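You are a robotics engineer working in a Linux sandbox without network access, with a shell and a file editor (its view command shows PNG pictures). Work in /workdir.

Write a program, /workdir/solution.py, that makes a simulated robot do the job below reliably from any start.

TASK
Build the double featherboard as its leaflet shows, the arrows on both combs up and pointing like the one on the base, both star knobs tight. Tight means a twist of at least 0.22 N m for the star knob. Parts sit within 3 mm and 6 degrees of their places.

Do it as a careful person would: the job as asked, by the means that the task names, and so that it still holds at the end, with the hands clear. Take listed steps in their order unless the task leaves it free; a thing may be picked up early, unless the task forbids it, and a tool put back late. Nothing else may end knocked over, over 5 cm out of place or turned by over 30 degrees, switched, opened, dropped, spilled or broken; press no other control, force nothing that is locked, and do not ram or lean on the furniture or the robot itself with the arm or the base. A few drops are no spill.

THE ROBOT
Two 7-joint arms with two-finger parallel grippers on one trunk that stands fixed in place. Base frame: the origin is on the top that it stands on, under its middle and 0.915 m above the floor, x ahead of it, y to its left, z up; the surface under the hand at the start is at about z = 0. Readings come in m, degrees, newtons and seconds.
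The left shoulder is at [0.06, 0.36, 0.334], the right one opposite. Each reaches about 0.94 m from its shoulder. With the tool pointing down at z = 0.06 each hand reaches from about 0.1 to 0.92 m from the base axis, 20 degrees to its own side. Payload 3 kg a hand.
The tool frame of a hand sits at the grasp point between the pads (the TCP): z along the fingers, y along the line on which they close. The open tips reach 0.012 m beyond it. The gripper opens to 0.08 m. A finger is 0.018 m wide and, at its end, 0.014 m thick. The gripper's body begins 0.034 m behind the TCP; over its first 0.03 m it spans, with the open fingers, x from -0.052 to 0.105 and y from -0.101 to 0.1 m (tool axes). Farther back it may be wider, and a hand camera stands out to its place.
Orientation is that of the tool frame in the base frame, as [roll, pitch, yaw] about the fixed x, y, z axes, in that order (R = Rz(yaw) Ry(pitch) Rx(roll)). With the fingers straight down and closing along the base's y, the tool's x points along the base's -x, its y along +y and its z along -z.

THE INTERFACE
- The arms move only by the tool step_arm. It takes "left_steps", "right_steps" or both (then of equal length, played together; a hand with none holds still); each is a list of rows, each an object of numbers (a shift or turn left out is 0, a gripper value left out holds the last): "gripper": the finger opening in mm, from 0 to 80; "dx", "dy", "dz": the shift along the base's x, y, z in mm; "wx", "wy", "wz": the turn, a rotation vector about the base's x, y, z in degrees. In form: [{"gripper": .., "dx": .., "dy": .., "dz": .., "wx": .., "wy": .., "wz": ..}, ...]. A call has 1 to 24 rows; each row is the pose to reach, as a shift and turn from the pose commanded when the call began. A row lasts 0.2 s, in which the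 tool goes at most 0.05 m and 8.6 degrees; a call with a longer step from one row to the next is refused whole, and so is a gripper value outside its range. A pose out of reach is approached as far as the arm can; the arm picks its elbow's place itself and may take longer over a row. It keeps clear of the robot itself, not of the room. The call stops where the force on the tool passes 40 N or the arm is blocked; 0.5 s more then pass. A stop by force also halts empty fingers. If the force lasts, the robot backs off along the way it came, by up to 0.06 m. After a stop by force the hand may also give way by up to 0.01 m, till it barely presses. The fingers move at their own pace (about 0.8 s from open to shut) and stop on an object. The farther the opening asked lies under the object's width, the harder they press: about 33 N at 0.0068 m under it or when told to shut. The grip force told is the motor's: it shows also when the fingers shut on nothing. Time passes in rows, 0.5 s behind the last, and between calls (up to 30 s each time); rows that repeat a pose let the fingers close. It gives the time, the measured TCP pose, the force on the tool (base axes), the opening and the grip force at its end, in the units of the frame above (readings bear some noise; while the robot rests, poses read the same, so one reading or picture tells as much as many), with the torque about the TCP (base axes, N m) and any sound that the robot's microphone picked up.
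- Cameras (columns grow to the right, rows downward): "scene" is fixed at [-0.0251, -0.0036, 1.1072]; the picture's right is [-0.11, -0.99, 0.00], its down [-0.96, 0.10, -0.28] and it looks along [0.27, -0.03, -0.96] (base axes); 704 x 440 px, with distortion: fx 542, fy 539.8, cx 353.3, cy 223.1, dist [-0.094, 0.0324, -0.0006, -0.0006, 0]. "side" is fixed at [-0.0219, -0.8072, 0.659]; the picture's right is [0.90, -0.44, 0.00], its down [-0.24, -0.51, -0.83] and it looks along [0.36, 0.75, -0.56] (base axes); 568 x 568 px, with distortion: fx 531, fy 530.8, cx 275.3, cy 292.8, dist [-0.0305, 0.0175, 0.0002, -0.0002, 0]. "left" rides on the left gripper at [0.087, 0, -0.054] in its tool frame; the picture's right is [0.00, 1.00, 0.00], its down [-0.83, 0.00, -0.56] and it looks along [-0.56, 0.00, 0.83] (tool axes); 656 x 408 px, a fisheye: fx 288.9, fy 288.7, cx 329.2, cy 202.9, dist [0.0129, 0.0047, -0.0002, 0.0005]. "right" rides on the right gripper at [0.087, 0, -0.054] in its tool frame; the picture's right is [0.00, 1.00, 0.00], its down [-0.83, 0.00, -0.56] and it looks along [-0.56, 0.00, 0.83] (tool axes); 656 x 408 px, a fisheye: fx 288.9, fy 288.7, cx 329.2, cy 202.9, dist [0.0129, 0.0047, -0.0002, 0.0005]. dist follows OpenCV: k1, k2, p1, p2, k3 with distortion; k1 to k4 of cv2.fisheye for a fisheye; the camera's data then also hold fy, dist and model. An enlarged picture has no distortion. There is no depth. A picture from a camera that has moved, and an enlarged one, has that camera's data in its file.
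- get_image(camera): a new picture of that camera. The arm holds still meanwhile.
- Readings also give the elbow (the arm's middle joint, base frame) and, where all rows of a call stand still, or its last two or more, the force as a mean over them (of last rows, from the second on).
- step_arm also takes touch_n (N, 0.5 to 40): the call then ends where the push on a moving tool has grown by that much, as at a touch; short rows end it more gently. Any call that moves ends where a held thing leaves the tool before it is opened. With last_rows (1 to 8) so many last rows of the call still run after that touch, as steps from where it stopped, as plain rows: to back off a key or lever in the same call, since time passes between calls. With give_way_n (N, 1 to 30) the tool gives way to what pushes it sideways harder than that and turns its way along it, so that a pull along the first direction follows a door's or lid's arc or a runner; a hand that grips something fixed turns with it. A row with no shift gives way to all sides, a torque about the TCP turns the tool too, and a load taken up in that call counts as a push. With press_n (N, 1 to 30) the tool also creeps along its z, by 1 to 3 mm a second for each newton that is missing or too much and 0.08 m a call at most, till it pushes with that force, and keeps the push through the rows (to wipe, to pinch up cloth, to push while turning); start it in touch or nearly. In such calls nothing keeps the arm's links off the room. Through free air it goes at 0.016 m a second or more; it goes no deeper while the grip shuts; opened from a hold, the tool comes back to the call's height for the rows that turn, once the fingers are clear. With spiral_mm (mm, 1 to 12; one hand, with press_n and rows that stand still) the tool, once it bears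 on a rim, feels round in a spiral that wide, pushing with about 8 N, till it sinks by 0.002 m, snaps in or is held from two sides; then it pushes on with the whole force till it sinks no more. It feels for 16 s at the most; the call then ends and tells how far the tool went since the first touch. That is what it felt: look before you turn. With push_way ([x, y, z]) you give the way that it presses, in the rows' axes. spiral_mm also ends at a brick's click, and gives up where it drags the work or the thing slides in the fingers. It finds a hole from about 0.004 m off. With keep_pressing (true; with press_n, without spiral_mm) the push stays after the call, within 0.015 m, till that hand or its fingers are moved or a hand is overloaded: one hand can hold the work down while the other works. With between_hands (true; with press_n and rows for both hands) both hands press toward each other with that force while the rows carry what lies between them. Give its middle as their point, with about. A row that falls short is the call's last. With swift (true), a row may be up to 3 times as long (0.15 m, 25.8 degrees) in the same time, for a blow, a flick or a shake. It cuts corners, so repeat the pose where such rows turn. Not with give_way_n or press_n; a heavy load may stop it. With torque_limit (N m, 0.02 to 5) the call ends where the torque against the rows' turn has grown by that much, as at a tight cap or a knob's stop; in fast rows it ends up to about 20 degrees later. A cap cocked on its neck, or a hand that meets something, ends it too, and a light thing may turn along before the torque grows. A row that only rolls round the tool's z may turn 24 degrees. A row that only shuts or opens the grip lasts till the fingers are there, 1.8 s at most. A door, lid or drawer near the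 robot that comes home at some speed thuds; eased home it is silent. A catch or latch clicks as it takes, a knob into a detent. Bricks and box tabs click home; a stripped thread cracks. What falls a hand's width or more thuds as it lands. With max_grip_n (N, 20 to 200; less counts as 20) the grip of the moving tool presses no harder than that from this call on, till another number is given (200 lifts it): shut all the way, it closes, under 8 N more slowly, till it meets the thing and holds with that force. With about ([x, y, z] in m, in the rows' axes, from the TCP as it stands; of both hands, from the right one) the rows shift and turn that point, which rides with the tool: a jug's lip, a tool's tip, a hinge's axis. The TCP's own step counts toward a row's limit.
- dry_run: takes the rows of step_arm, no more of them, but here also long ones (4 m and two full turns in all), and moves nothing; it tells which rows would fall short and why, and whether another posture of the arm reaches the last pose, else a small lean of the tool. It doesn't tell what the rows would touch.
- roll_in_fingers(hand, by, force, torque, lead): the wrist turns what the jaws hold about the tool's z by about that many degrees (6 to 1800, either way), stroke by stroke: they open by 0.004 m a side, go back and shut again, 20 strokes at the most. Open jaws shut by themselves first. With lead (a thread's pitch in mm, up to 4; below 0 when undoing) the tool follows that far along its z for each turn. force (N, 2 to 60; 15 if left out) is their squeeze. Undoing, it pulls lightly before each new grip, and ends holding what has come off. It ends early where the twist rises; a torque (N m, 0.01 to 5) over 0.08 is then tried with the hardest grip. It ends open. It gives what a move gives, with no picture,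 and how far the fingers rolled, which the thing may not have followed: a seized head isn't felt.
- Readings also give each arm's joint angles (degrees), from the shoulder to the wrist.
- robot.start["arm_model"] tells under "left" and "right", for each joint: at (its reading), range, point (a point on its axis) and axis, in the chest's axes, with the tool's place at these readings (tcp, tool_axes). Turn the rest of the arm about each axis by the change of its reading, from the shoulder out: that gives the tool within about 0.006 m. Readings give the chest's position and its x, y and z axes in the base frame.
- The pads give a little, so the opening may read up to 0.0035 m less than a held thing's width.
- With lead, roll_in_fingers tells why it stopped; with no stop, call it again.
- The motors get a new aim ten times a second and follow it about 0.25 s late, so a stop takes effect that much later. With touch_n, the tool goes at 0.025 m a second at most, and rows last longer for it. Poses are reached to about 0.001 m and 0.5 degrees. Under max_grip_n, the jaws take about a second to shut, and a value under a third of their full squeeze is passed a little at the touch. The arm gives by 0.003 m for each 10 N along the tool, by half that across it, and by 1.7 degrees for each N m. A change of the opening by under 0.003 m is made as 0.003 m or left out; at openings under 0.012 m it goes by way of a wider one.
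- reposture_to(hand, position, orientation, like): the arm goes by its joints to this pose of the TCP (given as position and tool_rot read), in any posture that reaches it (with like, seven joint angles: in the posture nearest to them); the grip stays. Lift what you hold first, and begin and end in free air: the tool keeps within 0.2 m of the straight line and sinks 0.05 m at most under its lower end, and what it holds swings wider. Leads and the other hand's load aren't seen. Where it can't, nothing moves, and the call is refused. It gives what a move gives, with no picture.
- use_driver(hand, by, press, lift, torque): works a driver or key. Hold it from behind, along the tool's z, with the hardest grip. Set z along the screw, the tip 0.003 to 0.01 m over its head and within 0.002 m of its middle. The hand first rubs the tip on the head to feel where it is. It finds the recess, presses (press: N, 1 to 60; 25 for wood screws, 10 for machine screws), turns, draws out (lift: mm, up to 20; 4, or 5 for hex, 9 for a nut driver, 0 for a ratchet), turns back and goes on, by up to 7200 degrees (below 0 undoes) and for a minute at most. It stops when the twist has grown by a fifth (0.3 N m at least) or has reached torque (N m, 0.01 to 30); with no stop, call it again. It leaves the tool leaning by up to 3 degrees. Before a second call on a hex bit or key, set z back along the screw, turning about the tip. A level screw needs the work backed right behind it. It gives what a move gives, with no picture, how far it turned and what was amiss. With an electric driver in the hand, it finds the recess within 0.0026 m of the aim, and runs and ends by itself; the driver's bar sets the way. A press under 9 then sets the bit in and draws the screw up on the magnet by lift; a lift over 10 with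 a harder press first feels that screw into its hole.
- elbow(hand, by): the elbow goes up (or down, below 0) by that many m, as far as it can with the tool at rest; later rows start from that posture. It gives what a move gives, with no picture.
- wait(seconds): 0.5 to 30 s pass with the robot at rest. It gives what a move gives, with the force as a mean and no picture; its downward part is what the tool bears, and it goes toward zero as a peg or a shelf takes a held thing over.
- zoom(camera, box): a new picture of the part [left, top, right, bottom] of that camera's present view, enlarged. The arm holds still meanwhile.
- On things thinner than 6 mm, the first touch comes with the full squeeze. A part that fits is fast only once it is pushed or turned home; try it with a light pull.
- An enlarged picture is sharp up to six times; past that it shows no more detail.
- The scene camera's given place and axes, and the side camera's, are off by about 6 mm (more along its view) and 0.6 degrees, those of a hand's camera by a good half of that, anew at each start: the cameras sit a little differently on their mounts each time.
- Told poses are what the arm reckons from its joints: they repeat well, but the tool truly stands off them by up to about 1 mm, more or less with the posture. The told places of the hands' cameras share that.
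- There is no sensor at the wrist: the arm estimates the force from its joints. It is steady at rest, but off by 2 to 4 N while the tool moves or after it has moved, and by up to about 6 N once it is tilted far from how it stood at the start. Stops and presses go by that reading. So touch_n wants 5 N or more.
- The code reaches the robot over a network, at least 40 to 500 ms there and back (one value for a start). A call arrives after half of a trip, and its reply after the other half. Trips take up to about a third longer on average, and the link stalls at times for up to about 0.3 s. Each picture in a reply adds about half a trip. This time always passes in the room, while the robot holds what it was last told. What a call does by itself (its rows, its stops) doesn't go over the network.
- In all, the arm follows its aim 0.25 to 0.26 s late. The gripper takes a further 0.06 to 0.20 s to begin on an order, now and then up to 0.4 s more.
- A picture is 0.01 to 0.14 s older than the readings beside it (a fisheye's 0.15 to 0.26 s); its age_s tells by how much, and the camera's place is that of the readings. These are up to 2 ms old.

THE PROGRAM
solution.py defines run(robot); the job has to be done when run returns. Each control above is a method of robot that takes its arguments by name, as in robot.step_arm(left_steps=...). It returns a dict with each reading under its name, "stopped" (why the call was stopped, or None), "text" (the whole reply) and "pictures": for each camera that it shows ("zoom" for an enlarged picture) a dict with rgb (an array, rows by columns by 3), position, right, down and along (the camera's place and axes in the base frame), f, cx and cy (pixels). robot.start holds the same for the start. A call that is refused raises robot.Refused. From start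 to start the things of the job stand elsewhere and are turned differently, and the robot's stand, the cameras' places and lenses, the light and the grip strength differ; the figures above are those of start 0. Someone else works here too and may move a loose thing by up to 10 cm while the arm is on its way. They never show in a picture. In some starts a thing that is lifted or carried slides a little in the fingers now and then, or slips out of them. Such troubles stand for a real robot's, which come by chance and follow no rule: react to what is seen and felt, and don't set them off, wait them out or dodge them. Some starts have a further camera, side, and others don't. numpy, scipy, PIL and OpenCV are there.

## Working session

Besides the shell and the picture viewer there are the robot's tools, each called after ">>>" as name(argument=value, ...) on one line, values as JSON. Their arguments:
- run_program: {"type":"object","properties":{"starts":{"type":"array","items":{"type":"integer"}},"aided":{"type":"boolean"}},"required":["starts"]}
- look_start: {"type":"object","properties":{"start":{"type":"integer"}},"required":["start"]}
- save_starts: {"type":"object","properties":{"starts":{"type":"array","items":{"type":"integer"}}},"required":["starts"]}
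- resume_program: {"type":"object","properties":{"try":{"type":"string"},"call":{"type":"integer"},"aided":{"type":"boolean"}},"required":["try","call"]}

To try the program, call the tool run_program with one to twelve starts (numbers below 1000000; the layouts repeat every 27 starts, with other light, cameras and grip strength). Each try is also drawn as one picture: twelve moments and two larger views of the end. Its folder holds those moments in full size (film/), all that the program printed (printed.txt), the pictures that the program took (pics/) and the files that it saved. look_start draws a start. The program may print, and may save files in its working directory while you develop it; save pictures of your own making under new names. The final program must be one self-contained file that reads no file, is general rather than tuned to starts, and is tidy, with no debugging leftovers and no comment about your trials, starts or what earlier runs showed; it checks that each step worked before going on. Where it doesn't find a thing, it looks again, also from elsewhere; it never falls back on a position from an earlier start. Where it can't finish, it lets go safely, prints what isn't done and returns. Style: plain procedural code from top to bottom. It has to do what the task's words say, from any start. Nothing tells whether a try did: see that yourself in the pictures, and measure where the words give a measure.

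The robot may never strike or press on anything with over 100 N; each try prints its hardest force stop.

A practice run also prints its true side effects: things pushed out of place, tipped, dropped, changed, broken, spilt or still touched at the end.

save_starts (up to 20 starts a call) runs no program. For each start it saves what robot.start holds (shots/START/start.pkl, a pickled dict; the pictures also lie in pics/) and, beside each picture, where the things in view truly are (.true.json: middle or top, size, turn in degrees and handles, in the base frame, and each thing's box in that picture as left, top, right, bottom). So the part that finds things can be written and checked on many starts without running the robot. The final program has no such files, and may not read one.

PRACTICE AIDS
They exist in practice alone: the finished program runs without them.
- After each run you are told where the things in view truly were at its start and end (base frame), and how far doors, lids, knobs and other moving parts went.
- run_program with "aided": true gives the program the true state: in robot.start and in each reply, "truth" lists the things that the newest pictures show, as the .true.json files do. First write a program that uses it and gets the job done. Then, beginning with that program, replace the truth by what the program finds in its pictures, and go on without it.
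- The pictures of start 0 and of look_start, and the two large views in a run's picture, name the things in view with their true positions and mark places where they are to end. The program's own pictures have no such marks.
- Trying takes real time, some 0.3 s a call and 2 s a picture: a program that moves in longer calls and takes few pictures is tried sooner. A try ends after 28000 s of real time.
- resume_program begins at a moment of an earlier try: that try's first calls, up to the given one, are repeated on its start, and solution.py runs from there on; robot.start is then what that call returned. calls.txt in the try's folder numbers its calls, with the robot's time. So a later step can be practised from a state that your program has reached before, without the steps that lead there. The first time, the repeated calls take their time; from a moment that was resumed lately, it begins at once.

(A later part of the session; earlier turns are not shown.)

```bash
cd /workdir && cat src/k_run.py src/j_fit.py
```

```text
# ---------------------------------------------------------------- the job

HALVES = {"left": (-0.025, 0.19, BOARD_TOP), "right": (-0.025, -0.25, BOARD_TOP)}


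def begin(robot):
    now.robot, now.reply, now.is_still, now.random = robot, robot.start, True, np.random.default_rng(0)
    now.held, now.things, now.fitted, now.tight, now.comb_off = dict.fromkeys(HANDS), [], {}, set(), 0.0
    now.board, now.board_colour, now.spot, now.misses, now.failed_grasps = None, {}, None, [], []
    now.mount = {camera: np.eye(4) for camera in robot.start["pictures"]}
    now.first = {camera: label(picture, camera) for camera, picture in robot.start["pictures"].items()}
    now.seat = {hand: inverse(tool(hand)) @ camera_pose(now.first[hand]) for hand in HANDS}


def survey():
    """Finds the kit board, then looks over each half of it with the hand of that side."""
    calibrated = {hand: calibrate(hand, now.first[hand]) for hand in HANDS}
    now.board = find_board(now.first.values())
    if now.board is None:
        for hand in HANDS:
            slide(hand, shifted(tool(hand), [0, -0.12 * MIRROR[hand], 0.08]), touch_n=10)
        now.board = find_board([photo(camera) for camera in now.first])
    if now.board is None:
        raise DeadEnd("the kit board is not to be seen")
    for hand, centre in HALVES.items():
        overlook([hand], apply(now.board, centre), 0.45)
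        if not calibrated[hand]:
            calibrate(hand, photo(hand))
        scan(hand, apply(now.board, centre), 0.22)


def look_on_top(hand, target):
    """Notes the small parts that are missing, if they have come down on the large ones round the target."""
    if any(missing(kind) > 0 for kind in SMALL):
        find_small(view_of(hand, target, 0.13), target, 0.1, thorough=True, on_top=True)


def look_round(target, distance, reach, yaw=0, slant=0, thorough=False):
    """Looks afresh at what lies within reach of the target, on loose combs too. Returns the hand that looked."""
    hand = overlook(HANDS, target, distance, yaw, slant)
    scan(hand, target, reach, thorough)
    for comb in lying("comb"):
        if apart(comb.T[:3, 3], target) < reach:
            look_on_top(hand, middle_of("comb", comb.T))
    return hand


def weed_out():
    """Has a nearer look at each spacer that was only faintly seen, for from afar a corner may pass for one."""
    for thing in lying("spacer"):
        if thing.merit < SURE:
            spot, thing.merit = middle_of(thing.kind, thing.T), SURE
            if not look_closely(overlook(HANDS, spot, 0.19, slant=20), thing):
                forget(thing)
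                now.misses += [spot, spot]


def look_over_base(place, yaw=0, slant=25):
    """Looks closely at the base: whether the part for a place is on, how the top comb lies, what lies loose on top."""
    target = apply(base_pose(), [0, 0, place.spot[2]])
    hand = overlook(HANDS, target, 0.26, yaw, slant)
    inspect(hand, place)
    for comb in [comb for comb in PLACES if comb.kind == "comb" and comb.name in now.fitted][-1:]:
        merit, T, _ = look_at_place(hand, comb)
        now.fitted[comb.name].T = T if merit > FAIR["comb"] else now.fitted[comb.name].T
    look_on_top(hand, target)
    if missing("comb") > 0:
        find_comb_on_base(hand, base_pose())
    dbg('on top', hand, [(t.kind, (1000 * middle_of(t.kind, t.T)).round().astype(int).tolist(), round(angle(t.T[:3, 2], UP)), round(float(t.merit), 2)) for t in now.things if np.linalg.norm(t.T[:3, 3] - target) < 0.15])  #DBG


def search(kind, place):
    """Looks over the bench, ever more closely and from other sides, till all parts of this kind have turned up."""
    wide = [(centre, 0.45, 0.22, 0, 0, False) for centre in HALVES.values()]
    outer = [((x, y, 0), 0.4, 0.2, 0, 0, False) for x, y in ((-0.2, 0), (-0.05, -0.5), (0, 0.45))]
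    close = [((-0.02, y, BOARD_TOP), 0.33, 0.17, yaw, 15, True) for yaw in (60, -60) for y in (0, -0.28, 0.28)]
    for centre, distance, reach, yaw, slant, thorough in wide + outer + close:
        if missing(kind) <= 0:
            return
        if (centre, distance, reach, yaw, slant, thorough) == close[0]:
            now.misses = []
        try:
            look_round(apply(now.board, centre), distance, reach, yaw, slant, thorough)
            weed_out()
            if missing(kind) > 0 and lying("base") and abs(centre[1]) < 0.1:
                look_over_base(place, 2 * yaw, 2 * slant)
                weed_out()
        except Trouble as trouble:
            print("Looking on, as", trouble)
    if not lying(kind) and place.name not in now.fitted:
        raise DeadEnd(f"no {kind} is to be found")


def in_the_way_of(place):
    """The loose parts that lie where a part, or the fingers that bring it, have to go."""
    x, y, z = 1000 * place.spot
    bounds = (-42, 71, -80, 80, -5) if place.kind == "comb" else (x - 38, x + 38, y - 38, y + 38, z + 1)
    space = mm_block(*bounds, 200)
    to_base = inverse(base_pose())
    return [thing for thing in now.things if thing.kind != "base"
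            and distance_to_blocks(apply(to_base @ thing.T, SHAPES[thing.kind].edges[:, :3]), [space]).min() < 0.002]


def bring_part(place):
    """Picks up the part for a place and fits it. One that is in the way, or lies badly, is put down better instead."""
    weed_out()
    search("base", place)
    if not in_the_way_of(place):
        search(place.kind, place)
    if place.name in now.fitted:
        return
    thing = (in_the_way_of(place) + lying(place.kind))[0]
    try:
        hand = pick_up(thing, place)
    except NoRoom as trouble:
        shove(thing)
        raise Trouble(f"{trouble}, so it was pushed")
    for _ in range(2):
        grip = now.held[hand]
        if grip.kind != place.kind or in_the_way_of(place):
            break
        plan = plan_fitting(hand, grip, place, joints(hand))
        if plan:
            return fit(hand, place, plan)
        plan = plan_handover(hand, grip, place, joints(hand))
        if not plan:
            break
        hand = hand_over(hand, plan)
    put_down(hand)


def free_hands():
    """Lifts the hands clear of the work and puts down what they hold."""
    for hand in sorted(HANDS, key=lambda hand: now.held[hand] is not None):
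        if not now.held[hand] and opening(hand) < 0.03:
            set_grip(hand, 0.03)
        if tool(hand)[2, 2] > -0.5 and not now.held[hand]:
            slide(hand, backed(tool(hand), 0.05), touch_n=10)
        rise(hand, 0.135)
        if now.held[hand]:
            put_down(hand)


def take_stock(place):
    """After some trouble: frees the hands and looks at what lies where it happened."""
    target, bases = np.r_[now.spot[:2], BOARD_TOP], lying("base")
    free_hands()
    hand = look_round(target, 0.38, 0.19)
    if bases and not lying("base") and missing("comb") > 0:
        find_comb_on_base(hand, bases[0].T)
        confirm_large(hand, "base", bases[0].T)
    search("base", place)
    if apart(base_pose()[:3, 3], target) < 0.2:
        look_over_base(place)


def attempt(step, place):
    """Takes a step of the work at a place. After a trouble it takes stock, till that goes well."""
    for task in [step] + [take_stock] * 5:
        try:
            return task(place)
        except Trouble as trouble:
            print(f"At the {place.name}: {trouble}")
    raise DeadEnd(f"there is no way to go on with the {place.name}")


def work_at(place):
    """Works at a place till it is done."""
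    for _ in range(14):
        attempt(tighten if place.name in now.fitted else bring_part, place)
        if place.name in (now.tight if place.kind == "knob" else now.fitted):
            return
    raise DeadEnd(f"the {place.name} kept going wrong")


def let_go():
    """Sets down what the hands still hold, just where they are."""
    for hand in HANDS:
        if now.held[hand]:
            lower(hand, tool(hand)[2, 3], touch=6, stride=0.004)
            release(hand)
            rise(hand, tool(hand)[2, 3] + HOVER)


def finish():
    """Leaves both hands empty and clear of the work."""
    for step in (free_hands, let_go, lambda: park("left"), lambda: park("right")):
        try:
            step()
        except Trouble as trouble:
            print("While clearing the hands:", trouble)


def run(robot):
    begin(robot)
    try:
        survey()
        for place in PLACES[:-1]:
            work_at(place)
        for _ in range(3):
            if now.comb_off > 0.002:
                attempt(true_up, KNOBS[0])
                work_at(KNOBS[0])
        work_at(KNOBS[1])
        # Tightening the second knob may have eased the first.
        work_at(KNOBS[0])
    except (Trouble, DeadEnd) as reason:
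        print("Stopping:", reason)
    if now.board is not None:
        finish()
    dbg('crept', np.percentile([c[0] for c in now.crept], [50, 90, 100]), np.percentile([c[1] for c in now.crept], [50, 90, 100]), len(now.crept))  #DBG
    undone = [f"the {place.name} is not fitted" for place in PLACES if place.name not in now.fitted]
    undone += [f"the {place.name} is not tight" for place in KNOBS if place.name not in now.tight]
    undone += ["the upper comb is not centred"] if now.comb_off > 0.003 else []
    print("Not done: " + ", ".join(undone) if undone else "The featherboard is built and both knobs are tight.")


# ---------------------------------------------------------------- fitting parts on the base

PITCH = 0.00125
TIGHT = 0.22
KNOB_OPENING, KNOB_HOVER = 0.054, 0.065


def locate_base(hand):
    """Measures anew where the base stands. Tells whether the hand's camera shows it about where it was."""
    B, base = base_pose(), lying("base")[0]
    view = view_of(hand, apply(B, [-0.02, 0, 0.035]), 0.11)
    in_hands = [Record(kind=grip.kind, T=tool(holder) @ grip.T) for holder, grip in now.held.items() if grip]
    others = known(but=base) + in_hands
    for yaw in (0, -10, 10):
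        merit, T = fit_large(view, "base", B @ pose(axes=turn(UP, yaw)), others)
        dbg('base', hand, f'{merit:.2f}', 'at', T[:3, 3], 'moved', 1000 * (T[:3, 3] - B[:3, 3]), 'yaw', round(heading(T[:3, 0]), 1)); draw(view, [('base', T, others)], 'base')  #DBG
        if merit > FAIR["base"]:
            base.T = T
            return True
    return False


def sittings(place):
    """The poses in which a part may sit at its place. A comb that is not yet clamped droops on its feathers' side."""
    if place.kind == "knob":
        return [pose(place.spot + z * UP, turn(UP, spin)) for z in (0, 0.004, 0.008) for spin in range(0, 60, 12)]
    pivot = np.array([0.011, 0, TOP_COMB] if place.spot[2] >= TOP_COMB else [0.014, 0, PLATE])
    return [pose(pivot, turn([0, 1, 0], droop)) @ pose(place.spot - pivot) for droop in (0, 6, 12, 17)]


def look_at_place(hand, place):
    """The best support, and the pose on the base, for the part at a place; and all other parts that are known."""
    B, kind = base_pose(), place.kind
    guesses = [B @ T for T in sittings(place)]
    middle = middle_of(kind, guesses[0])
    others = [thing for thing in known() if thing.kind != kind or apart(middle_of(kind, thing.T), middle) > 0.014]
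    view = view_of(hand, middle, SHAPES[kind].radius + 0.015)
    guesses += [slide_match(view, kind, T, 0.004, others)[1] for T in guesses if kind == "washer"]
    slack = {"comb": [5, 2, 1, 1, 4, 4], "knob": [0.7, 0.7, 4, 1, 1, 12]}.get(kind, [1.5, 1.5, 1, 3, 3, 1])
    fits = [refine(view, kind, T, slack, B[:3, :3], searches=(12, 8, 5, 3, 2, 2), others=others) for T in guesses]
    merit, T = best_of((support(view, kind, T, others), T) for T in fits)
    draw(view, [(kind, T, others)], 'inspect')  #DBG
    return merit, inverse(B) @ T, others


def inspect(hand, place):
    """Notes the part at a place as fitted if the hand's camera shows it sitting there. Tells whether it does.

    One that is on its stud but sits badly is noted as a loose part, to be taken off again.
    """
    locate_base(hand)
    kind, (merit, T, others) = place.kind, look_at_place(hand, place)
    off, highest = T[:3, 3] - place.spot, 0.011 if kind == "knob" else 0.006
    sits = merit > FAIR[kind] - 0.1 and np.hypot(*off[:2]) < 0.004 and -0.003 < off[2] < highest
    if kind == "comb":
        sits &= abs(T[0, 3]) < 0.002 and abs(heading(T[:3, 0])) < 3.5
    dbg('inspect', hand, place.name, f'{merit:.2f}', sits, 'off', 1000 * off, 'tilt', round(angle(T[:3, 2], UP), 1), 'yaw', round(heading(T[:3, 0]), 1))  #DBG
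    if sits or merit > FAIR[kind]:
        now.things = [thing for thing in now.things if any(thing is kept for kept in others)]
    if sits:
        now.fitted[place.name] = Record(kind=kind, spot=place.spot, T=pose(place.spot) if kind in RINGS else T)
    elif merit > FAIR[kind] and place.name not in now.fitted:
        add_thing(kind, base_pose() @ T, 2.0)
    return sits


def held_on_base(hand):
    """The pose of the part in a hand, in the base's frame."""
    return inverse(base_pose()) @ tool(hand) @ now.held[hand].T


def yaw_of(hand):
    return heading(tool(hand)[:3, 1]) - 90


def windup(hand):
    """How far a hand that points down has to roll back to have the best room for half a turn clockwise."""
    return MIRROR[hand] * (joints(hand)[6] - (JOINT_LOW[6] + JOINT_HIGH[6]) / 2) + 90


def face_base(hand):
    """Rolls a hand that points down till its camera is on the robot's side, where the combs do not hide the base."""
    roll(hand, windup(hand) + (-yaw_of(hand) - windup(hand) + 260) % 360 - 260)


def thread_on_stud(hand, place, plan):
    """From the viewpoint, brings the part's hole over the stud and lowers it. Tells whether the stud went in."""
    grip = now.held[hand]
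    if grip.kind == "knob":
        roll(hand, windup(hand))
    seat = tool_for(grip, place, yaw_of(hand))
    at_tip = shifted(seat, (STUD_TOP - (THREAD_START if grip.kind == "knob" else place.spot[2])) * UP)
    for height in (0.022, 0.005):
        glide(hand, shifted(at_tip, height * UP), stride=0.02 if height > 0.01 else 0.01)
        settle()
    dbg('over the stud', 1000 * (tool(hand)[:3, 3] - at_tip[:3, 3]))  #DBG
    lower(hand, 0.013, touch=7)
    dbg('lowered', 1000 * held_on_base(hand)[:3, 3], now.reply['stopped'])  #DBG
    for feeling in ({}, {}, {"spiral_mm": 3}):
        if held_on_base(hand)[2, 3] > STUD_TOP - 0.003:
            play(hand, [{}] * 3, press_n=8, push_way=[0, 0, -1], **feeling)
            dbg('SPIRAL', feeling, 1000 * held_on_base(hand)[:3, 3], [l for l in now.reply['text'].split('\n') if 'since' in l], now.reply[hand + '_force'])  #DBG
    if held_on_base(hand)[2, 3] > STUD_TOP - 0.003 or grip.kind == "knob":
        return held_on_base(hand)[2, 3] <= STUD_TOP - 0.003
    goal = place.spot[2] + plan.drop
    for _ in range(3):
        if not lower(hand, held_on_base(hand)[2, 3] - goal - 0.005, touch=10, stride=0.004):
            break
    lower(hand, held_on_base(hand)[2, 3] - goal + 0.002, touch=6, stride=0.001)
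    dbg('seated', 1000 * held_on_base(hand)[:3, 3], 'goal', goal, now.reply['stopped'])  #DBG
    return held_on_base(hand)[2, 3] < goal + 0.005


def centre_comb(hand, place, lift):
    """Shifts the comb in the hand along its slots till it sits as the leaflet shows, lifting it that much meanwhile."""
    for _ in range(2):
        locate_base(hand)
        look_at_held(hand)
        B, T = base_pose(), held_on_base(hand)
        off, askew = T[0, 3] - place.spot[0], heading(T[:3, 0])
        dbg('centre', 1000 * T[:3, 3], askew)  #DBG
        if abs(off) < 0.0007 and abs(askew) < 1:
            return
        at = B @ pose(T[:3, 3] - [off, 0, 0], turn(UP, -askew) @ T[:3, :3]) @ inverse(now.held[hand].T)
        rise(hand, tool(hand)[2, 3] + lift)
        slide(hand, shifted(at, lift * UP), stride=0.001, rest=1, touch_n=6)
        lower(hand, 1.5 * lift, touch=6, stride=0.001)


def stroke(hand, press, degrees=180, **options):
    """Turns the knob in a hand clockwise, following its thread. Tells whether it came to a stop."""
    angles = np.r_[0, 0, np.linspace(0, degrees, 23)[1:]]
    rows = [{"wz": -float(a), "dz": -1000 * (press + PITCH * float(a) / 360)} for a in angles]
    return bool(play(hand, rows, **options))


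def fit(hand, place, plan):
    """Puts the part in a hand on its place, lets go and looks at it."""
    grip, now.spot = now.held[hand], base_pose()[:3, 3]
    travel(hand, plan.posture)
    for tried in range(4):
        if not locate_base(hand):
            raise Trouble("the base is not where it was")
        plan = look_at_held(hand) and plan_fitting(hand, grip, place, joints(hand))
        if not plan:
            raise Trouble(f"the {grip.kind} cannot be fitted as it sits in the hand")
        dbg('fitting', hand, 'yaw', plan.yaw, 'drop', plan.drop, 'cost', round(plan.cost))  #DBG
        viewpoint = viewpoint_for(grip, place, tool_for(grip, place, plan.yaw))
        if is_near(hand, viewpoint, joints(hand) if tried else plan.posture):
            glide(hand, viewpoint)
            if thread_on_stud(hand, place, plan):
                break
            rise(hand, viewpoint[2, 3])
        travel(hand, plan.posture)
    else:
        raise Trouble(f"the {grip.kind} does not go onto the stud")
    if grip.kind == "comb":
        centre_comb(hand, place, lift=0.002)
    if grip.kind == "knob":
        stroke(hand, 0.002, torque_limit=0.6, about=(tool(hand)[:3, :3] @ grip.T[:3, 3]).tolist())
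    release(hand, 0.016 if grip.kind == "knob" else 0.012)
    rise(hand, viewpoint[2, 3] + 0.015)
    if grip.kind == "knob":
        face_base(hand)
    if not inspect(hand, place):
        raise Trouble(f"the {place.name} is not seen to sit in its place")


def wring(hand, idle):
    """Turns a knob on in small steps, pressing so that the base stays put.

    Tells whether it prised the fingers apart, which takes more twist than is asked, and whether the twist read high.
    """
    play(hand, [{"dz": -3.0}, {"dz": -6.0}, {"dz": -6.0}])
    twists, openings = [0.0] * 6, [opening(hand)]
    for _ in range(12):
        stopped = play(hand, [{"wz": -1.0}, {"wz": -2.0}, {"wz": -2.0}])
        twists.append(twist(hand) - idle)
        openings.append(opening(hand))
        prised = openings[-1] - min(openings) > 0.0007 and twists[-1] > TIGHT
        if prised or stopped or np.mean(twists[-4:]) > 3 * TIGHT:
            break
    dbg('wring', prised, (100 * np.array(twists[6:])).round().astype(int), (1e4 * np.array(openings)).round().astype(int), 'idle', round(idle, 2), 'force', now.reply[hand + '_force'], now.reply[hand + '_grasp_force'])  #DBG
    return prised, np.mean(twists[-4:]) > 2 * TIGHT


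def hover_over_knob(place):
    """Brings the best hand over a knob that is on its stud and looks at that. Returns the hand."""
    now.spot = base_pose()[:3, 3]
    above = pose(apply(base_pose(), place.spot + KNOB_HOVER * UP), tool_axes(0))
    stations = [above, shifted(above, -0.045 * UP)]
    options = [(best_posture(hand, stations, obstacles(), joints(hand)), hand) for hand in HANDS]
    options = [(found[0], hand, found[1]) for found, hand in options if found]
    if not options:
        raise Trouble(f"no hand reaches the {place.name}")
    _, hand, posture = cheapest_first(options)[0]
    travel(hand, posture)
    set_grip(hand, KNOB_OPENING)
    if not inspect(hand, place):
        raise Trouble(f"the {place.name} is not seen on its stud")
    return hand


def take_knob(hand, T, back, force):
    """Rolls the hand back by about that angle and shuts it on two flats of the knob at T. Returns the idle twist."""
    flats = heading(T[:3, 0])
    roll(hand, back + (flats - yaw_of(hand) - back + 30) % 60 - 30)
    at = pose(T[:3, 3] + 0.021 * UP, tool_axes(yaw_of(hand) + (flats - yaw_of(hand) + 30) % 60 - 30))
    if tool(hand)[2, 3] > at[2, 3] + 0.025:
        glide(hand, shifted(at, 0.02 * UP))
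    if not feel_toward(hand, at):
        raise Trouble("the fingers do not get round the knob")
    idle = twist(hand)
    set_grip(hand, 0, force)
    if not 0.032 < opening(hand) < 0.042:
        raise Trouble("the fingers got no hold of the knob")
    return idle


def leave_knob(hand, place):
    set_grip(hand, KNOB_OPENING)
    rise(hand, apply(base_pose(), place.spot)[2] + KNOB_HOVER)


def screw_down(hand, place):
    """Turns a knob, grip by grip, till it comes to a stop, and then wrings it. Returns what the wringing tells."""
    T, idle, wrung = base_pose() @ now.fitted[place.name].T, [0.0], 0
    is_snug = place.name in now.tight
    while True:
        idle.append(take_knob(hand, T, windup(hand), force=20))
        start, to_go = yaw_of(hand), (inverse(base_pose()) @ T)[2, 3] - place.spot[2]
        if is_snug:
            prised, reads_high = wring(hand, np.mean(idle))
            is_snug, wrung = False, wrung + 1
            if prised or reads_high or wrung == 2:
                return prised, reads_high
        else:
            is_snug = stroke(hand, 0.005, torque_limit=0.65 if to_go > 0.0015 else 0.35) or to_go < -0.0012
            is_snug = is_snug or (start - yaw_of(hand) + 90) % 360 < 180
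            dbg('stroke', hand, round(start), round(yaw_of(hand)), 'snug', is_snug, 'to go', round(1000 * to_go, 1), 'opening', opening(hand), 'twist', twist(hand), now.reply[hand + '_force'])  #DBG
        sunk = PITCH * ((start - yaw_of(hand) + 90) % 360 - 90) / 360
        T = pose(T[:3, 3] - sunk * UP, turn(UP, yaw_of(hand)))
        set_grip(hand, KNOB_OPENING)


def tighten(place):
    """Screws a knob that sits on its stud down, and notes it as tight if it proves so.

    It does if it prises the fingers apart, or if it turns the base along while that is pressed onto the board.
    """
    hand = hover_over_knob(place)
    before = base_pose()
    try:
        prised, reads_high = screw_down(hand, place)
    finally:
        leave_knob(hand, place)
    face_base(hand)
    now.tight.discard(place.name)
    if not inspect(hand, place):
        raise Trouble(f"the {place.name} is not seen on its stud")
    is_down = now.fitted[place.name].T[2, 3] < place.spot[2] + 0.002
    if is_down and (prised or reads_high and turn_between(before, base_pose()) > 3):
        now.tight.add(place.name)
        merit, T, _ = look_at_place(hand, UPPER_COMB)
        now.comb_off = np.linalg.norm(T[:2, 3]) if merit > FAIR["comb"] else now.comb_off
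        dbg('watch', f'{merit:.2f}', 1000 * (T[:3, 3] - [0, 0, TOP_COMB]), 'tilt', round(angle(T[:3, 2], UP), 1), 'yaw', round(heading(T[:3, 0]), 1))  #DBG


def ease(place):
    """Undoes a knob by a third of a turn."""
    hand = hover_over_knob(place)
    now.tight.discard(place.name)
    try:
        take_knob(hand, base_pose() @ now.fitted[place.name].T, windup(hand) - 150, force=200)
        stroke(hand, 0.007, degrees=-120)
    finally:
        leave_knob(hand, place)
    face_base(hand)
    locate_base(hand)


def true_up(knob):
    """Eases the knob that holds the upper comb and centres that again, for it may creep as it is drawn down level."""
    ease(knob)
    comb = now.fitted.pop(UPPER_COMB.name)
    comb.T = pose(comb.spot)
    try:
        plan = plan_picking(Record(kind="comb", T=base_pose() @ comb.T), UPPER_COMB)
    finally:
        now.fitted[UPPER_COMB.name] = comb
    travel(plan.hand, plan.posture)
    if not locate_base(plan.hand):
        raise Trouble("the base is not where it was")
    grasp(plan.hand, plan.grip, base_pose() @ comb.T @ inverse(plan.grip.T))
    try:
        centre_comb(plan.hand, UPPER_COMB, lift=0)
    finally:
        if now.held[plan.hand]:
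            release(plan.hand, 0.018)
    glide(plan.hand, backed(tool(plan.hand), HOVER))
```

```bash
cd /workdir && cat src/h_plan.py
```

```text
# ---------------------------------------------------------------- planning
# A grip says how a hand holds a part: its kind, its pose T in the tool frame, and the width between the fingers.

TOP_COMB = PLATE + COMB + SPACER

# The places on the base, in the leaflet's order. The upper comb leans its weight a little back onto the spacers.
PLACES = [Record(name=name, kind=name.split()[-1], spot=np.array(spot)) for name, spot in (
    ("lower comb", (0, 0, PLATE)),
    ("first spacer", (0, STUD_Y, PLATE + COMB)), ("second spacer", (0, -STUD_Y, PLATE + COMB)),
    ("upper comb", (-0.0009, 0, TOP_COMB)),
    ("first washer", (0, STUD_Y, TOP_COMB + COMB)), ("second washer", (0, -STUD_Y, TOP_COMB + COMB)),
    ("first knob", (0, -STUD_Y, TOP_COMB + COMB + WASHER)), ("second knob", (0, STUD_Y, TOP_COMB + COMB + WASHER)))]
UPPER_COMB, KNOBS = PLACES[3], PLACES[6:]

THREAD_START = STUD_TOP - 0.005
HUB, KNOB_HEAD = 0.0192, mm_block(-20, 20, -20, 20, 12, 24)
HOVER = 0.08
LEANS = (0, 10, -10, 22, -22, 28, 35, -35, -42, -48)
RESTS = {"comb": (0, 180), "spacer": (0, 90), "washer": (0,), "knob": (0, 90, 180)}


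def across(first, step):
    return [turn(UP, a)[:, 0] for a in range(first, 180, step)]


# Where the fingers may close on a part: point, direction, width, how far the TCP may stand back from the point, a cost.
PINCHES = {
    "comb": [((0.0145, y, 0.007), (1, 0, 0), 0.056, (0.009, 0.0115), 1000 * abs(y))
             for y in (0, -0.03, 0.03, -0.052, 0.052)]
    + [((x, 0, 0.007), UP, COMB, (0.002, 0.007), 60) for x in (0, 0.028)],
    "spacer": [((0, 0, 0.01), way, 0.022, (0.007, 0.0095), 0) for way in across(0, 15)]
    + [((0, 0, 0.01), UP, SPACER, (0.005, 0.008), 60)],
    "washer": [((0, 0, 0.001), way, 0.024, (0.007, 0.0135), 0) for way in across(0, 15)],
    "knob": [((0, 0, 0.018), way, 0.0355, (0.003, 0.0085), 0) for way in across(30, 60)]
    + [((0, 0, 0.018), way, 0.039, (0.003, 0.0085), 40) for way in across(0, 60)]
    + [((0, 0, 0.002), way, HUB, (0.005, 0.008), 40) for way in across(0, 30)]}


def base_pose():
    if not lying("base"):
        raise Trouble("the base is not where it was")
    return lying("base")[0].T


def backed(T, distance):
    return T @ pose([0, 0, -distance])


def right_way_up(kind, T, up=UP):
    """A ring has no top and no front: of its equal poses, the one with z most nearly up and y across that."""
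    if kind not in RINGS:
        return T
    z = T[:3, 2] * (1 if T[:3, 2] @ up >= 0 else -1)
    y = unit(np.cross(z, [1, 0, 0]) if angle(z, up) < 8 else np.cross(up, z))
    axes = np.c_[np.cross(y, z), y, z]
    return pose(middle_of(kind, T) - axes @ SHAPES[kind].middle, axes)


def grip_at(kind, T, pinch, axes, blocks):
    """The best grip on a part at T for a hand with these axes that closes on that pinch, or None."""
    point, _, width, backs, _ = pinch
    around = blocks + [(T @ KNOB_HEAD[0], KNOB_HEAD[1])] * (width == HUB)
    # Leaning fingers that stand on the ground reach a flat part only with their low corner.
    slope = axes[:, 0] @ T[:3, 2]
    ways = [(k, aside) for k in range(len(backs)) for aside in (0, -0.004, 0.004, -0.007, 0.007)
            if backs[k] < FINGERTIP or 0.009 * abs(slope) - aside * slope < 0.0008]
    poses, options = [pose(apply(T, point) + axes @ [aside, 0, -backs[k]], axes) for k, aside in ways], []
    room_when_shut = tool_clearance(poses, hand_balls(width), blocks) + 0.001
    for spare in (0.018, 0.008):
        balls = hand_balls(min(width + spare, WIDEST))
        for (k, aside), at, room in zip(ways, poses, np.minimum(tool_clearance(poses, balls, around), room_when_shut)):
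            cost = 60 * k + 8000 * abs(aside) + 5000 * (0.018 - spare) + 20000 * max(0, 0.005 - room)
            options += [(cost, at, spare, backs[k], balls)] if room > 0.0012 else []
    points, shut = apply(T, SHAPES[kind].edges[::2, :3]), hand_balls(width + 0.004)
    for cost, at, spare, back, balls in cheapest_first(options)[:4]:
        way_in = tool_clearance([backed(at, d) for d in (0.02, 0.05, HOVER)], balls, blocks)
        if (way_in > (0.002, 0.004, 0.012)).all() and ball_gaps(points, apply(at, shut[:, :3]), shut[:, 3]).min() > 0:
            return Record(kind=kind, T=inverse(at) @ T, width=width, opening=width + spare, cost=cost,
                          feels=back > FINGERTIP)
    return None


def grips_on(kind, T, blocks):
    """The grips that an open hand can take on a part at T, the best first; each has its cost and its opening."""
    grips, blocks = [], [one for one in blocks if distance_to_blocks(T[None, :3, 3], [one])[0] < 0.25]
    for pinch in PINCHES[kind]:
        way = T[:3, :3] @ pinch[1]
        for y, lean in itertools.product((way, -way) if abs(way[2]) < 0.35 else (), LEANS):
            z = unit(y * y[2] - UP)
            grip = grip_at(kind, T, pinch, np.c_[np.cross(y, z), y, z] @ turn([0, 1, 0], -lean), blocks)
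            if grip:
                grip.cost += pinch[4] + 2 * abs(lean)
                grips.append(grip)
    return sorted(grips, key=lambda grip: grip.cost)


FREE_GRIPS = {kind: grips_on(kind, pose(UP), []) for kind in ("comb", "knob")}


def tool_for(grip, place, yaw):
    """The tool's pose that has a part at its place, or a knob at the start of its thread. A comb fixes the yaw."""
    T = base_pose() @ pose(np.r_[place.spot[:2], THREAD_START] if grip.kind == "knob" else place.spot)
    if grip.kind != "comb":
        T = pose(T[:3, 3], turn(UP, yaw + 90 - heading(grip.T[1, :3])))
    return T @ inverse(grip.T)


def viewpoint_for(grip, place, seat):
    """The tool's pose from which the camera sees both the part in the hand and the studs."""
    height = STUD_TOP + 0.022 - (THREAD_START if grip.kind == "knob" else place.spot[2])
    return shifted(seat, base_pose()[:3, :3] @ [0.09 * (grip.kind == "comb"), 0, height])


def hides_base(hand, grip, at):
    """Whether the part in a hand at that pose keeps its camera from seeing the base's arrow."""
    arrow_rim, camera = apply(base_pose(), BASE_ARROW[:, :3]), (at @ now.seat[hand])[:3, 3]
    return behind_shape(arrow_rim, camera, grip.kind, at @ grip.T, 0.002).mean() > 0.6


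def plan_fitting(hand, grip, place, near):
    """How a hand with that grip best brings the part to its place, or None."""
    lean = angle(grip.T[:3, 2], -UP)
    if lean > (9 if grip.kind == "knob" else 36):
        return None
    blocks, balls, plans = obstacles(level=True), hand_balls(min(grip.width + 0.012, WIDEST)), []
    for yaw in (0,) if grip.kind == "comb" else (0, 30, -30, 60, -60, 90, -90, 135, -135, 180):
        if plans and abs(yaw) > abs(plans[0].yaw) + 30:
            break
        seat = tool_for(grip, place, yaw)
        viewpoint = viewpoint_for(grip, place, seat)
        drops = np.array([0] if grip.kind == "knob" else [0, 0.002, 0.004, 0.006, 0.008])
        room = tool_clearance([shifted(seat, drop * UP) for drop in drops], balls, blocks)
        if grip.kind == "knob":
            full_turn = [tool_for(grip, place, a) for a in range(0, 360, 20)]
            room = room.clip(max=tool_clearance(full_turn, balls, blocks).min())
        prices = np.where(room > 0.0008, 12000 * drops + 15000 * np.maximum(0, 0.004 - room), np.inf)
        can_see = tool_clearance([viewpoint], balls, blocks)[0] > 0.015 and not hides_base(hand, grip, viewpoint)
        if np.isfinite(prices.min()) and can_see:
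            found = best_posture(hand, [viewpoint, seat], blocks, near)
            if found:
                plans.append(Record(cost=found[0] + prices.min() + 0.7 * abs(yaw) + lean, posture=found[1],
                                    yaw=yaw, drop=drops[prices.argmin()]))
    return cheapest(plans)


def plan_meeting(giver, grip, theirs, near):
    """The postures in which two hands best meet, pointing at each other, with a part between them. Or None."""
    taker, blocks, plans = other(giver), obstacles(), []
    for y, spin in itertools.product((0, -0.14, 0.14), range(5, 360, 90)):
        middle = np.array([now.board[0, 3] + 0.06, y, 0.23])
        at = pose(middle, turn([1, 0, 0], -90 * MIRROR[giver]) @ turn(UP, spin))
        at_theirs = at @ grip.T @ inverse(theirs.T)
        rooms = [tool_clearance([T], cover_with(held), blocks)[0] for T, held in ((at, grip), (at_theirs, theirs))]
        if min(rooms) < 0.025:
            continue
        giving = best_posture(giver, [at, backed(at, HOVER)], blocks, near)
        taking = giving and best_posture(taker, [backed(at_theirs, HOVER), at_theirs], blocks, joints(taker))
        if taking:
            cost = giving[0] + taking[0] + 500 * max(0, 0.15 - abs(y - base_pose()[1, 3]))
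            plans.append(Record(cost=cost, giving=giving[1], taking=taking[1], grip=theirs))
    return cheapest(plans)


def plan_handover(giver, grip, place, near):
    """How a part that is held from below best goes over to the other hand, so that this one can fit it. Or None."""
    if angle(grip.T[:3, 2], UP) > 36 or grip.kind not in FREE_GRIPS:
        return None
    mine, options = hand_balls(min(grip.width + 0.018, WIDEST)), []
    for theirs in FREE_GRIPS[grip.kind]:
        if options and theirs.cost > options[0][1].cost + 25:
            break
        balls = hand_balls(min(theirs.opening, WIDEST))
        centres = np.array([apply(backed(grip.T @ inverse(theirs.T), d), balls[:, :3]) for d in (0, 0.02)])
        if (ball_gaps(centres, mine[:, :3], mine[:, 3]) - balls[:, 3]).min() > 0.004:
            fitting = plan_fitting(other(giver), theirs, place, joints(other(giver)))
            if fitting:
                options.append((fitting.cost + theirs.cost, theirs))
    for cost, theirs in cheapest_first(options):
        meeting = plan_meeting(giver, grip, theirs, near)
        if meeting:
            meeting.cost += cost
            return meeting
    return None


def free_spots(kind, start):
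    """Spots on the kit board with room for a part: well away from other things, and not far from start."""
    grid = np.array(list(itertools.product(np.linspace(-0.1, 0.1, 9), np.linspace(-0.32, 0.32, 25), [BOARD_TOP])))
    spots = apply(now.board, grid)
    room = distance_to_blocks(spots + 0.004 * UP, obstacles()[2:]) - (0.04 if kind == "comb" else 0.02)
    from_base = np.linalg.norm((spots - base_pose()[:3, 3])[:, :2], axis=1)
    cost = (np.linalg.norm((spots - start)[:, :2], axis=1) + 8 * np.maximum(0, 0.05 - room)
            + 3 * np.maximum(0, 0.2 - from_base) + 2 * np.abs(grid[:, 0] + 0.01))
    chosen = []
    for k in np.argsort(cost):
        if room[k] > 0.005 and from_base[k] > 0.14 and all(apart(spots[k], spot) > 0.055 for spot in chosen):
            chosen.append(spots[k])
    return chosen[:8]


def effort_to_stand_up(kind, T, blocks):
    """What it costs a hand to get at a part on its side, leaning far over its top end so as to stand it up."""
    costs = [np.inf]
    for top, hand in itertools.product((T[:3, 2], -T[:3, 2])[:1 + (kind == "spacer")], HANDS):
        at = pose(middle_of(kind, T) + 0.01 * UP, tool_axes(heading(top), LEANS[-1]))
        if tool_clearance([at, backed(at, HOVER)], hand_balls(0.05), blocks).min() > 0.005:
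            costs += (best_posture(hand, [backed(at, HOVER), at], blocks, joints(hand)) or [])[:1]
    return min(costs)


def plan_setting_down(hand, grip, rest, near, slack=15):
    """How a hand best puts a part on the kit board, tilted by about that angle of rest. Or None."""
    blocks, balls = obstacles(), hand_balls(min(grip.width + 0.012, WIDEST))
    tilts = {lean: angle((tool_axes(0, lean) @ grip.T[:3, :3])[:, 2], UP) for lean in (0, *range(-48, 36, 4), 35)}
    misses = {lean: abs((min(tilt, 180 - tilt) if grip.kind in RINGS else tilt) - rest) for lean, tilt in tilts.items()}
    leans = sorted((lean for lean in misses if misses[lean] <= slack), key=lambda lean: misses[lean] + 0.2 * abs(lean))
    spots = free_spots(grip.kind, tool_at(hand, near)[:3, 3]) if leans else []
    for lean, spot in itertools.product(leans[:1] + leans[2::2], spots):
        plans = []
        for yaw in range(-135, 181, 45):
            T = lay(grip.kind, tool_axes(yaw, lean) @ grip.T[:3, :3], spot)
            poses = [shifted(T @ inverse(grip.T), drop * UP) for drop in (0, 0.003, 0.006)]
            poses = [at for at, room in zip(poses, tool_clearance(poses, balls, blocks)) if room > 0.0008]
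            if poses and distance_to_blocks(apply(T, SHAPES[grip.kind].edges[::4, :3]), blocks[2:]).min() > 0.008:
                found = best_posture(hand, [shifted(poses[0], HOVER * UP), poses[0]], blocks, near)
                cost = found[0] + (effort_to_stand_up(grip.kind, T, blocks) if rest == 90 else 0) if found else np.inf
                if np.isfinite(cost):
                    plans.append(Record(cost=cost + 6 * misses[lean], posture=found[1], at=poses[0], T=T))
        if plans:
            return cheapest(plans)
    return None


def plan_picking(thing, place):
    """The best hand, grip and posture for a part: to fit it, to pass it to the other hand, or to put it down better."""
    T, blocks = right_way_up(thing.kind, thing.T), obstacles(but=thing)
    grips = grips_on(thing.kind, T, blocks)
    sequels = [(plan_fitting, place), (plan_handover, place)] if thing.kind == place.kind else []
    sequels += [(plan_setting_down, rest) for rest in RESTS[thing.kind]]
    starts = {}
    for awkward, (plan_sequel, aim) in itertools.product((False, True), sequels):
        plans = []
        for number, grip in enumerate(grips):
            if (grip.cost > 200) != awkward:
                continue
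            if plans and grip.cost > plans[0].grip.cost + 35:
                break
            at = T @ inverse(grip.T)
            for hand in HANDS:
                if any(tried == hand and is_close(at, where) for tried, where in now.failed_grasps):
                    continue
                if (number, hand) not in starts:
                    starts[number, hand] = best_posture(hand, [backed(at, HOVER), at], blocks, joints(hand))
                start = starts[number, hand]
                if start and all(grip.cost + start[0] < plan.first_cost + 50 for plan in plans):
                    sequel = plan_sequel(hand, grip, aim, start[1])
                    if sequel:
                        plans.append(Record(first_cost=grip.cost + start[0], cost=grip.cost + start[0] + sequel.cost,
                                            hand=hand, grip=grip, posture=start[1], at=at, sequel=plan_sequel))
        if plans:
            return cheapest(plans)
    if now.failed_grasps:
        now.failed_grasps = []
        return plan_picking(thing, place)
    raise NoRoom(f"no hand can take the {thing.kind} at {T[:3, 3].round(3)}")


def plan_pushing(thing, way, distance, blocks):
    """How the shut fingers of a hand best push a part that far along that way; one on edge is pushed over. Or None."""
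    points, middle = apply(thing.T, SHAPES[thing.kind].edges[:, :3]), middle_of(thing.kind, thing.T)
    bottom, top = points[:, 2].min(), points[:, 2].max()
    heights = np.arange(top - 0.02 if top - bottom > 0.04 else bottom + 0.002, max(top - 0.007, bottom + 0.003), 0.006)
    asides = (0, 0.012, -0.012, 0.022, -0.022) if thing.kind == "comb" else (0,)
    across_way, balls, options = np.cross(UP, way), hand_balls(0.002), []
    for height, aside in itertools.product(heights, asides):
        ahead = (np.abs((points - middle) @ across_way - aside) < 0.017) & (points[:, 2] > height - 0.003)
        if not ahead.any() or len(options) > 5:
            continue
        start = middle + aside * across_way - (((middle - points[ahead]) @ way).max() + 0.023) * way
        for yaw, lean in itertools.product((0, 90, 180, 270), (0, 20, -20, -35)):
            at = pose([*start[:2], height + FINGERTIP + 0.003 * (lean != 0)], tool_axes(heading(way) + yaw, lean))
            stations = [shifted(at, HOVER * UP), at, shifted(at, (distance + 0.009) * way)]
            path = [shifted(at, d * way) for d in np.arange(0, distance + 0.01, 0.008)]
            path += [shifted(T, z * UP) for T in stations[1:] for z in (0.02, 0.05, HOVER)]
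            starts_clear = tool_clearance([at], balls, blocks_of([thing]))[0] > 0.002
            if starts_clear and tool_clearance(path, balls, blocks).min() > 0.001:
                options.append((4000 * abs(aside) + 2 * abs(lean), stations))
    plans = []
    for (cost, stations), hand in itertools.product(cheapest_first(options)[:4], HANDS):
        found = best_posture(hand, stations, blocks, joints(hand))
        if found:
            plans.append(Record(cost=cost + found[0] / 2, hand=hand, posture=found[1], at=stations[1],
                                way=way, distance=distance))
    return cheapest(plans)


def plan_shoving(thing):
    """How a part that no hand can take is best pushed to where one can, or at least to more room. Or None."""
    kind, options, plans = thing.kind, [], []
    blocks = [one for one in obstacles(but=thing) if distance_to_blocks(thing.T[None, :3, 3], [one])[0] < 0.4]
    points = apply(thing.T, SHAPES[kind].edges[::3, :3]) + 0.005 * UP
    on_edge = kind == "comb" and abs(thing.T[2, 2]) < 0.5
    distances = (0.04, 0.08, 0.125) if kind == "comb" else (0.025, 0.05, 0.09)
    for bearing, distance in itertools.product(range(0, 360, 30), distances):
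        way = base_pose()[:3, :3] @ turn(UP, bearing)[:, 0]
        path = points + np.arange(0, distance + 0.001, 0.005)[:, None, None] * way
        rooms = np.array([distance_to_blocks(path, [one]).min(1) for one in blocks])
        if (rooms.min(1) > np.minimum(rooms[:, 0], 0.003) - 0.002).all():
            end = apply(inverse(now.board), middle_of(kind, thing.T) + distance * way)
            off_board = (np.abs(end[:2]) > BOARD_SIZE[:2] / 2 - 0.02).any()
            squareness = 10 * abs(way @ thing.T[:3, 2]) if on_edge else 4 * np.abs(way @ thing.T[:3, :2]).max()
            gain = 3000 * min(0.03, rooms[2:, -1].min()) + 100 * squareness * (kind == "comb")
            options.append((400 * distance + 150 * off_board - gain, way, distance))
    for cost, way, distance in cheapest_first(options):
        plan = len(plans) < 4 and plan_pushing(thing, way, distance, blocks)
        if plan:
            grips = [] if on_edge else grips_on(kind, right_way_up(kind, shifted(thing.T, distance * way)), blocks)
            plan.cost += cost + min([250] + [grip.cost for grip in grips])
            plans.append(plan)
    return cheapest(plans)
```

```bash
cd /workdir && cat src/i_hand.py
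```

```text
# ---------------------------------------------------------------- handling parts

def look_closely(hand, thing):
    """Measures a part anew from the hand that hovers over it, unless others hide it. Tells whether it is there."""
    kind, others = thing.kind, known(but=thing)
    middle = middle_of(kind, thing.T)
    view = view_of(hand, middle, SHAPES[kind].radius + 0.03)
    if visible_edges(view, kind, thing.T, others)[3] < 0.3:
        dbg('hover hidden')  #DBG
        return True
    if kind == "comb":
        merit, T = fit_large(view, kind, thing.T, others)
    else:
        merit, T = identify(view, kind, view_pixels(view, middle), 0.018, others, WAYS[kind][0], earlier=[thing.T])
    flip = np.diag([1, 1, 1] if T[2, 2] > 0 else [1, -1, -1])
    for ground in surfaces(middle_of(kind, T), UP, SHAPES[kind].radius * 0.8, others):
        on_ground = inverse(ground) @ T
        flat = ground @ lay(kind, upright(on_ground[:3, :3] @ flip) @ flip, middle_of(kind, on_ground) * [1, 1, 0])
        if turn_between(flat, T) < 8 and abs(middle_of(kind, flat)[2] - middle_of(kind, T)[2]) < 0.004:
            T = refine(view, kind, flat, [8, 8, 0.1, 0.1, 0.1, 10], ground[:3, :3], (8, 5, 3, 2, 2), others)
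            break
    dbg('hover', hand, kind, f'{merit:.2f}', 'then', f'{support(view, kind, T, others):.2f}', 'colour', has_its_colour(view, kind, T, others), 'at', middle_of(kind, T), 'moved', 1000 * (middle_of(kind, T) - middle_of(kind, thing.T)), 'tilt', round(angle(T[:3, 2], UP))); draw(view, [(kind, T, others)], 'hover')  #DBG
    thing.T = T
    twins = [one for one in others if one.kind == kind and apart(middle_of(kind, one.T), middle_of(kind, T)) < 0.01]
    return merit > FAIR[kind] and not twins


def slid_poses(picture, kind, start, at):
    """The poses into which a part can have slid or turned in a hand that is at that pose; the best matches first."""
    grain, step, most = (0.0007, 1.5, 21) if kind == "comb" else (0.0004, 5, 45)
    view, matches = make_view(picture, middle_of(kind, start), SHAPES[kind].radius + 0.025, grain), []
    slips = np.array(list(itertools.product(range(-16, 17), [0], range(-12, 13)))) @ at[:3, :3].T / 1000
    for degrees in np.arange(-most, most + 1, step):
        T = at @ pose(axes=turn([0, 1, 0], degrees)) @ inverse(at) @ start
        points, _, normals, share = visible_edges(view, kind, T)
        if len(points) > 15:
            match = (sample(view.soft, view_pixels(view, points + slips[:, None])) * doubled(normals)).sum(-1).mean(1)
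            matches.append((match.max() * min(1.0, share / 0.5), shifted(T, slips[match.argmax()])))
    return [T for _, T in best_first(matches)]


def look_at_held(hand):
    """Measures how the part sits in the fingers now, for it may have slid. Tells whether that could be seen."""
    settle()
    grip, at = now.held[hand], tool(hand)
    kind, expected = grip.kind, at @ grip.T
    view = view_of(hand, middle_of(kind, expected), SHAPES[kind].radius + 0.015)
    slack = [2, 0.5, 2, 4 if kind == "washer" else 1, 6, 2]

    def fitted(guess):
        T = refine(view, kind, guess, slack, at[:3, :3], searches=(12, 8, 5, 3, 2, 2))
        return support(view, kind, T), T

    merit, T = fitted(expected)
    first = merit  #DBG
    if merit < SURE:
        guesses = [guess for guess in slid_poses(view.picture, kind, T, at)
                   if kind != "washer" or has_its_colour(view, kind, guess, ())]
        merit, T = best_of([(merit + 0.08, T)] + [fitted(guess) for guess in [T] + guesses[:6]])
    dbg('held', hand, kind, f'{first:.2f} {merit:.2f}', 'shift', 1000 * (middle_of(kind, T) - middle_of(kind, expected)) @ at[:3, :3], 'turn', Rotation.from_matrix(T[:3, :3] @ expected[:3, :3].T).as_rotvec(degrees=True) @ at[:3, :3]); draw(view, [(kind, T, ())], 'held')  #DBG
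    if merit > 0.3:
        grip.T = right_way_up(kind, inverse(at) @ T, -UP)
    return merit > 0.2


def is_near(hand, T, posture):
    """Whether a short straight move brings the hand to that pose and about to that posture."""
    return is_close(tool(hand), T) and joint_distance(joints(hand), posture) < 40


def feel_toward(hand, T):
    """Moves gently to T. Tells whether the hand got there without meeting anything."""
    for _ in range(2):
        if not slide(hand, T, stride=0.003, rest=1, touch_n=8):
            return True
    return apart(tool(hand)[:3, 3], T[:3, 3]) < 0.003


def lower(hand, by, touch, stride=0.0015):
    """Lowers the hand by that much, or till it touches. Tells whether it touched."""
    return by > 0 and bool(slide(hand, shifted(tool(hand), -by * UP), stride=stride, rest=1, touch_n=touch))


def rise(hand, height):
    if tool(hand)[2, 3] < height:
        glide(hand, shifted(tool(hand), (height - tool(hand)[2, 3]) * UP), stride=0.015)


def grasp(hand, grip, at):
    """From the pose that hovers over it, goes to a part and shuts the fingers on it."""
    set_grip(hand, grip.opening)
    glide(hand, backed(at, HOVER))
    glide(hand, backed(at, 0.025))
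    settle()
    arrived = feel_toward(hand, at)
    if arrived:
        lower(hand, 0.009 * grip.feels, touch=6, stride=0.0005)
        set_grip(hand, 0)
    dbg('grasp', hand, grip.kind, arrived, 'opening', opening(hand), 'off', 1000 * (inverse(tool(hand)) @ at)[:3, 3])  #DBG
    if not arrived or not -0.0045 < opening(hand) - grip.width < 0.0045:
        set_grip(hand, grip.opening)
        glide(hand, backed(at, HOVER))
        raise Trouble(f"the {hand} hand got no proper hold of a {grip.kind}")
    short_by = (inverse(tool(hand)) @ at)[:3, 3]
    now.held[hand] = Record(kind=grip.kind, width=opening(hand), T=shifted(grip.T, short_by * [1, 0, 1]))


def release(hand, spare=0.012):
    grip, now.held[hand] = now.held[hand], None
    set_grip(hand, grip.width + spare)


def pick_up(thing, place):
    """Takes a part from the bench and lifts it. Returns the hand."""
    now.spot, plan = middle_of(thing.kind, thing.T), None
    try:
        plan = plan_picking(thing, place)
        for _ in range(3):
            dbg('plan', plan.hand, thing.kind, plan.sequel.__name__, 'lean', round(angle(plan.at[:3, 2], -UP)), 'yaw', round(heading(plan.at[:3, 1]) - 90), 'cost', round(plan.grip.cost), round(plan.cost))  #DBG
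            travel(plan.hand, plan.posture)
            if not look_closely(plan.hand, thing):
                raise Trouble(f"the {thing.kind} is not where it was")
            plan = plan_picking(thing, place)
            if is_near(plan.hand, backed(plan.at, HOVER), plan.posture):
                break
        else:
            travel(plan.hand, plan.posture)
        grasp(plan.hand, plan.grip, plan.at)
    except Trouble as trouble:
        now.failed_grasps += [(plan.hand, plan.at)] if plan else []
        now.misses += [] if isinstance(trouble, Refusal) else [now.spot]
        raise
    finally:
        forget(thing)
    rise(plan.hand, plan.at[2, 3] + 0.02)
    glide(plan.hand, backed(plan.at, HOVER), stride=0.015)
    return plan.hand


def shove(thing):
    """Pushes a part with the shut fingers to where a hand can take it."""
    plan = plan_shoving(thing)
    if plan is None:
        raise Trouble(f"the {thing.kind} can neither be taken nor pushed clear")
    dbg('shove', plan.hand, thing.kind, plan.way * plan.distance, 'lean', round(angle(plan.at[:3, 2], -UP)), 'at', plan.at[:3, 3])  #DBG
    hand = plan.hand
    travel(hand, plan.posture)
    set_grip(hand, 0)
    glide(hand, shifted(plan.at, 0.03 * UP))
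    feel_toward(hand, plan.at)
    lower(hand, 0.009 * (thing.kind == "washer"), touch=6, stride=0.0005)
    slide(hand, shifted(tool(hand), (plan.distance + 0.009) * plan.way), stride=0.004, touch_n=14)
    now.spot = middle_of(thing.kind, thing.T) + plan.distance * plan.way
    slide(hand, shifted(tool(hand), 0.003 * UP - 0.005 * plan.way))
    rise(hand, plan.at[2, 3] + HOVER)


def hand_over(giver, plan):
    """Passes the part to the other hand. Returns that hand."""
    taker, grip = other(giver), now.held[giver]
    travel(giver, plan.giving)
    set_grip(taker, plan.grip.opening)
    follow_way(taker, plan.taking)
    look_at_held(giver)
    at = tool(giver) @ grip.T @ inverse(plan.grip.T)
    if not is_near(taker, backed(at, HOVER), plan.taking):
        found = best_posture(taker, [backed(at, HOVER), at], obstacles(), joints(taker))
        follow_way(taker, found[1] if found else plan.taking)
    grasp(taker, plan.grip, at)
    release(giver, 0.018)
    glide(giver, backed(tool(giver), HOVER))
    return taker


def put_down(hand):
    """Puts the part in a hand on a free spot of the kit board, upright if that can be done."""
    grip = now.held[hand]
    look_at_held(hand)
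    ways = [(rest, 18) for rest in RESTS[grip.kind]] + [(0, 180)]
    plan = next(filter(None, (plan_setting_down(hand, grip, rest, joints(hand), slack) for rest, slack in ways)), None)
    if plan is None:
        raise Trouble(f"there is no spot for the {grip.kind} in the {hand} hand")
    dbg('put down', hand, grip.kind, 'tilt', round(angle(plan.T[:3, 2], UP)), 'at', middle_of(grip.kind, plan.T), 'lean', round(angle(plan.at[:3, 2], -UP)))  #DBG
    travel(hand, plan.posture)
    glide(hand, shifted(plan.at, 0.02 * UP))
    if not lower(hand, 0.016, touch=8, stride=0.003):
        lower(hand, 0.008, touch=6, stride=0.0006)
    T = tool(hand) @ grip.T
    release(hand)
    add_thing(grip.kind, T, 1.0)
    glide(hand, backed(tool(hand), 0.03))
    rise(hand, plan.at[2, 3] + HOVER)
```

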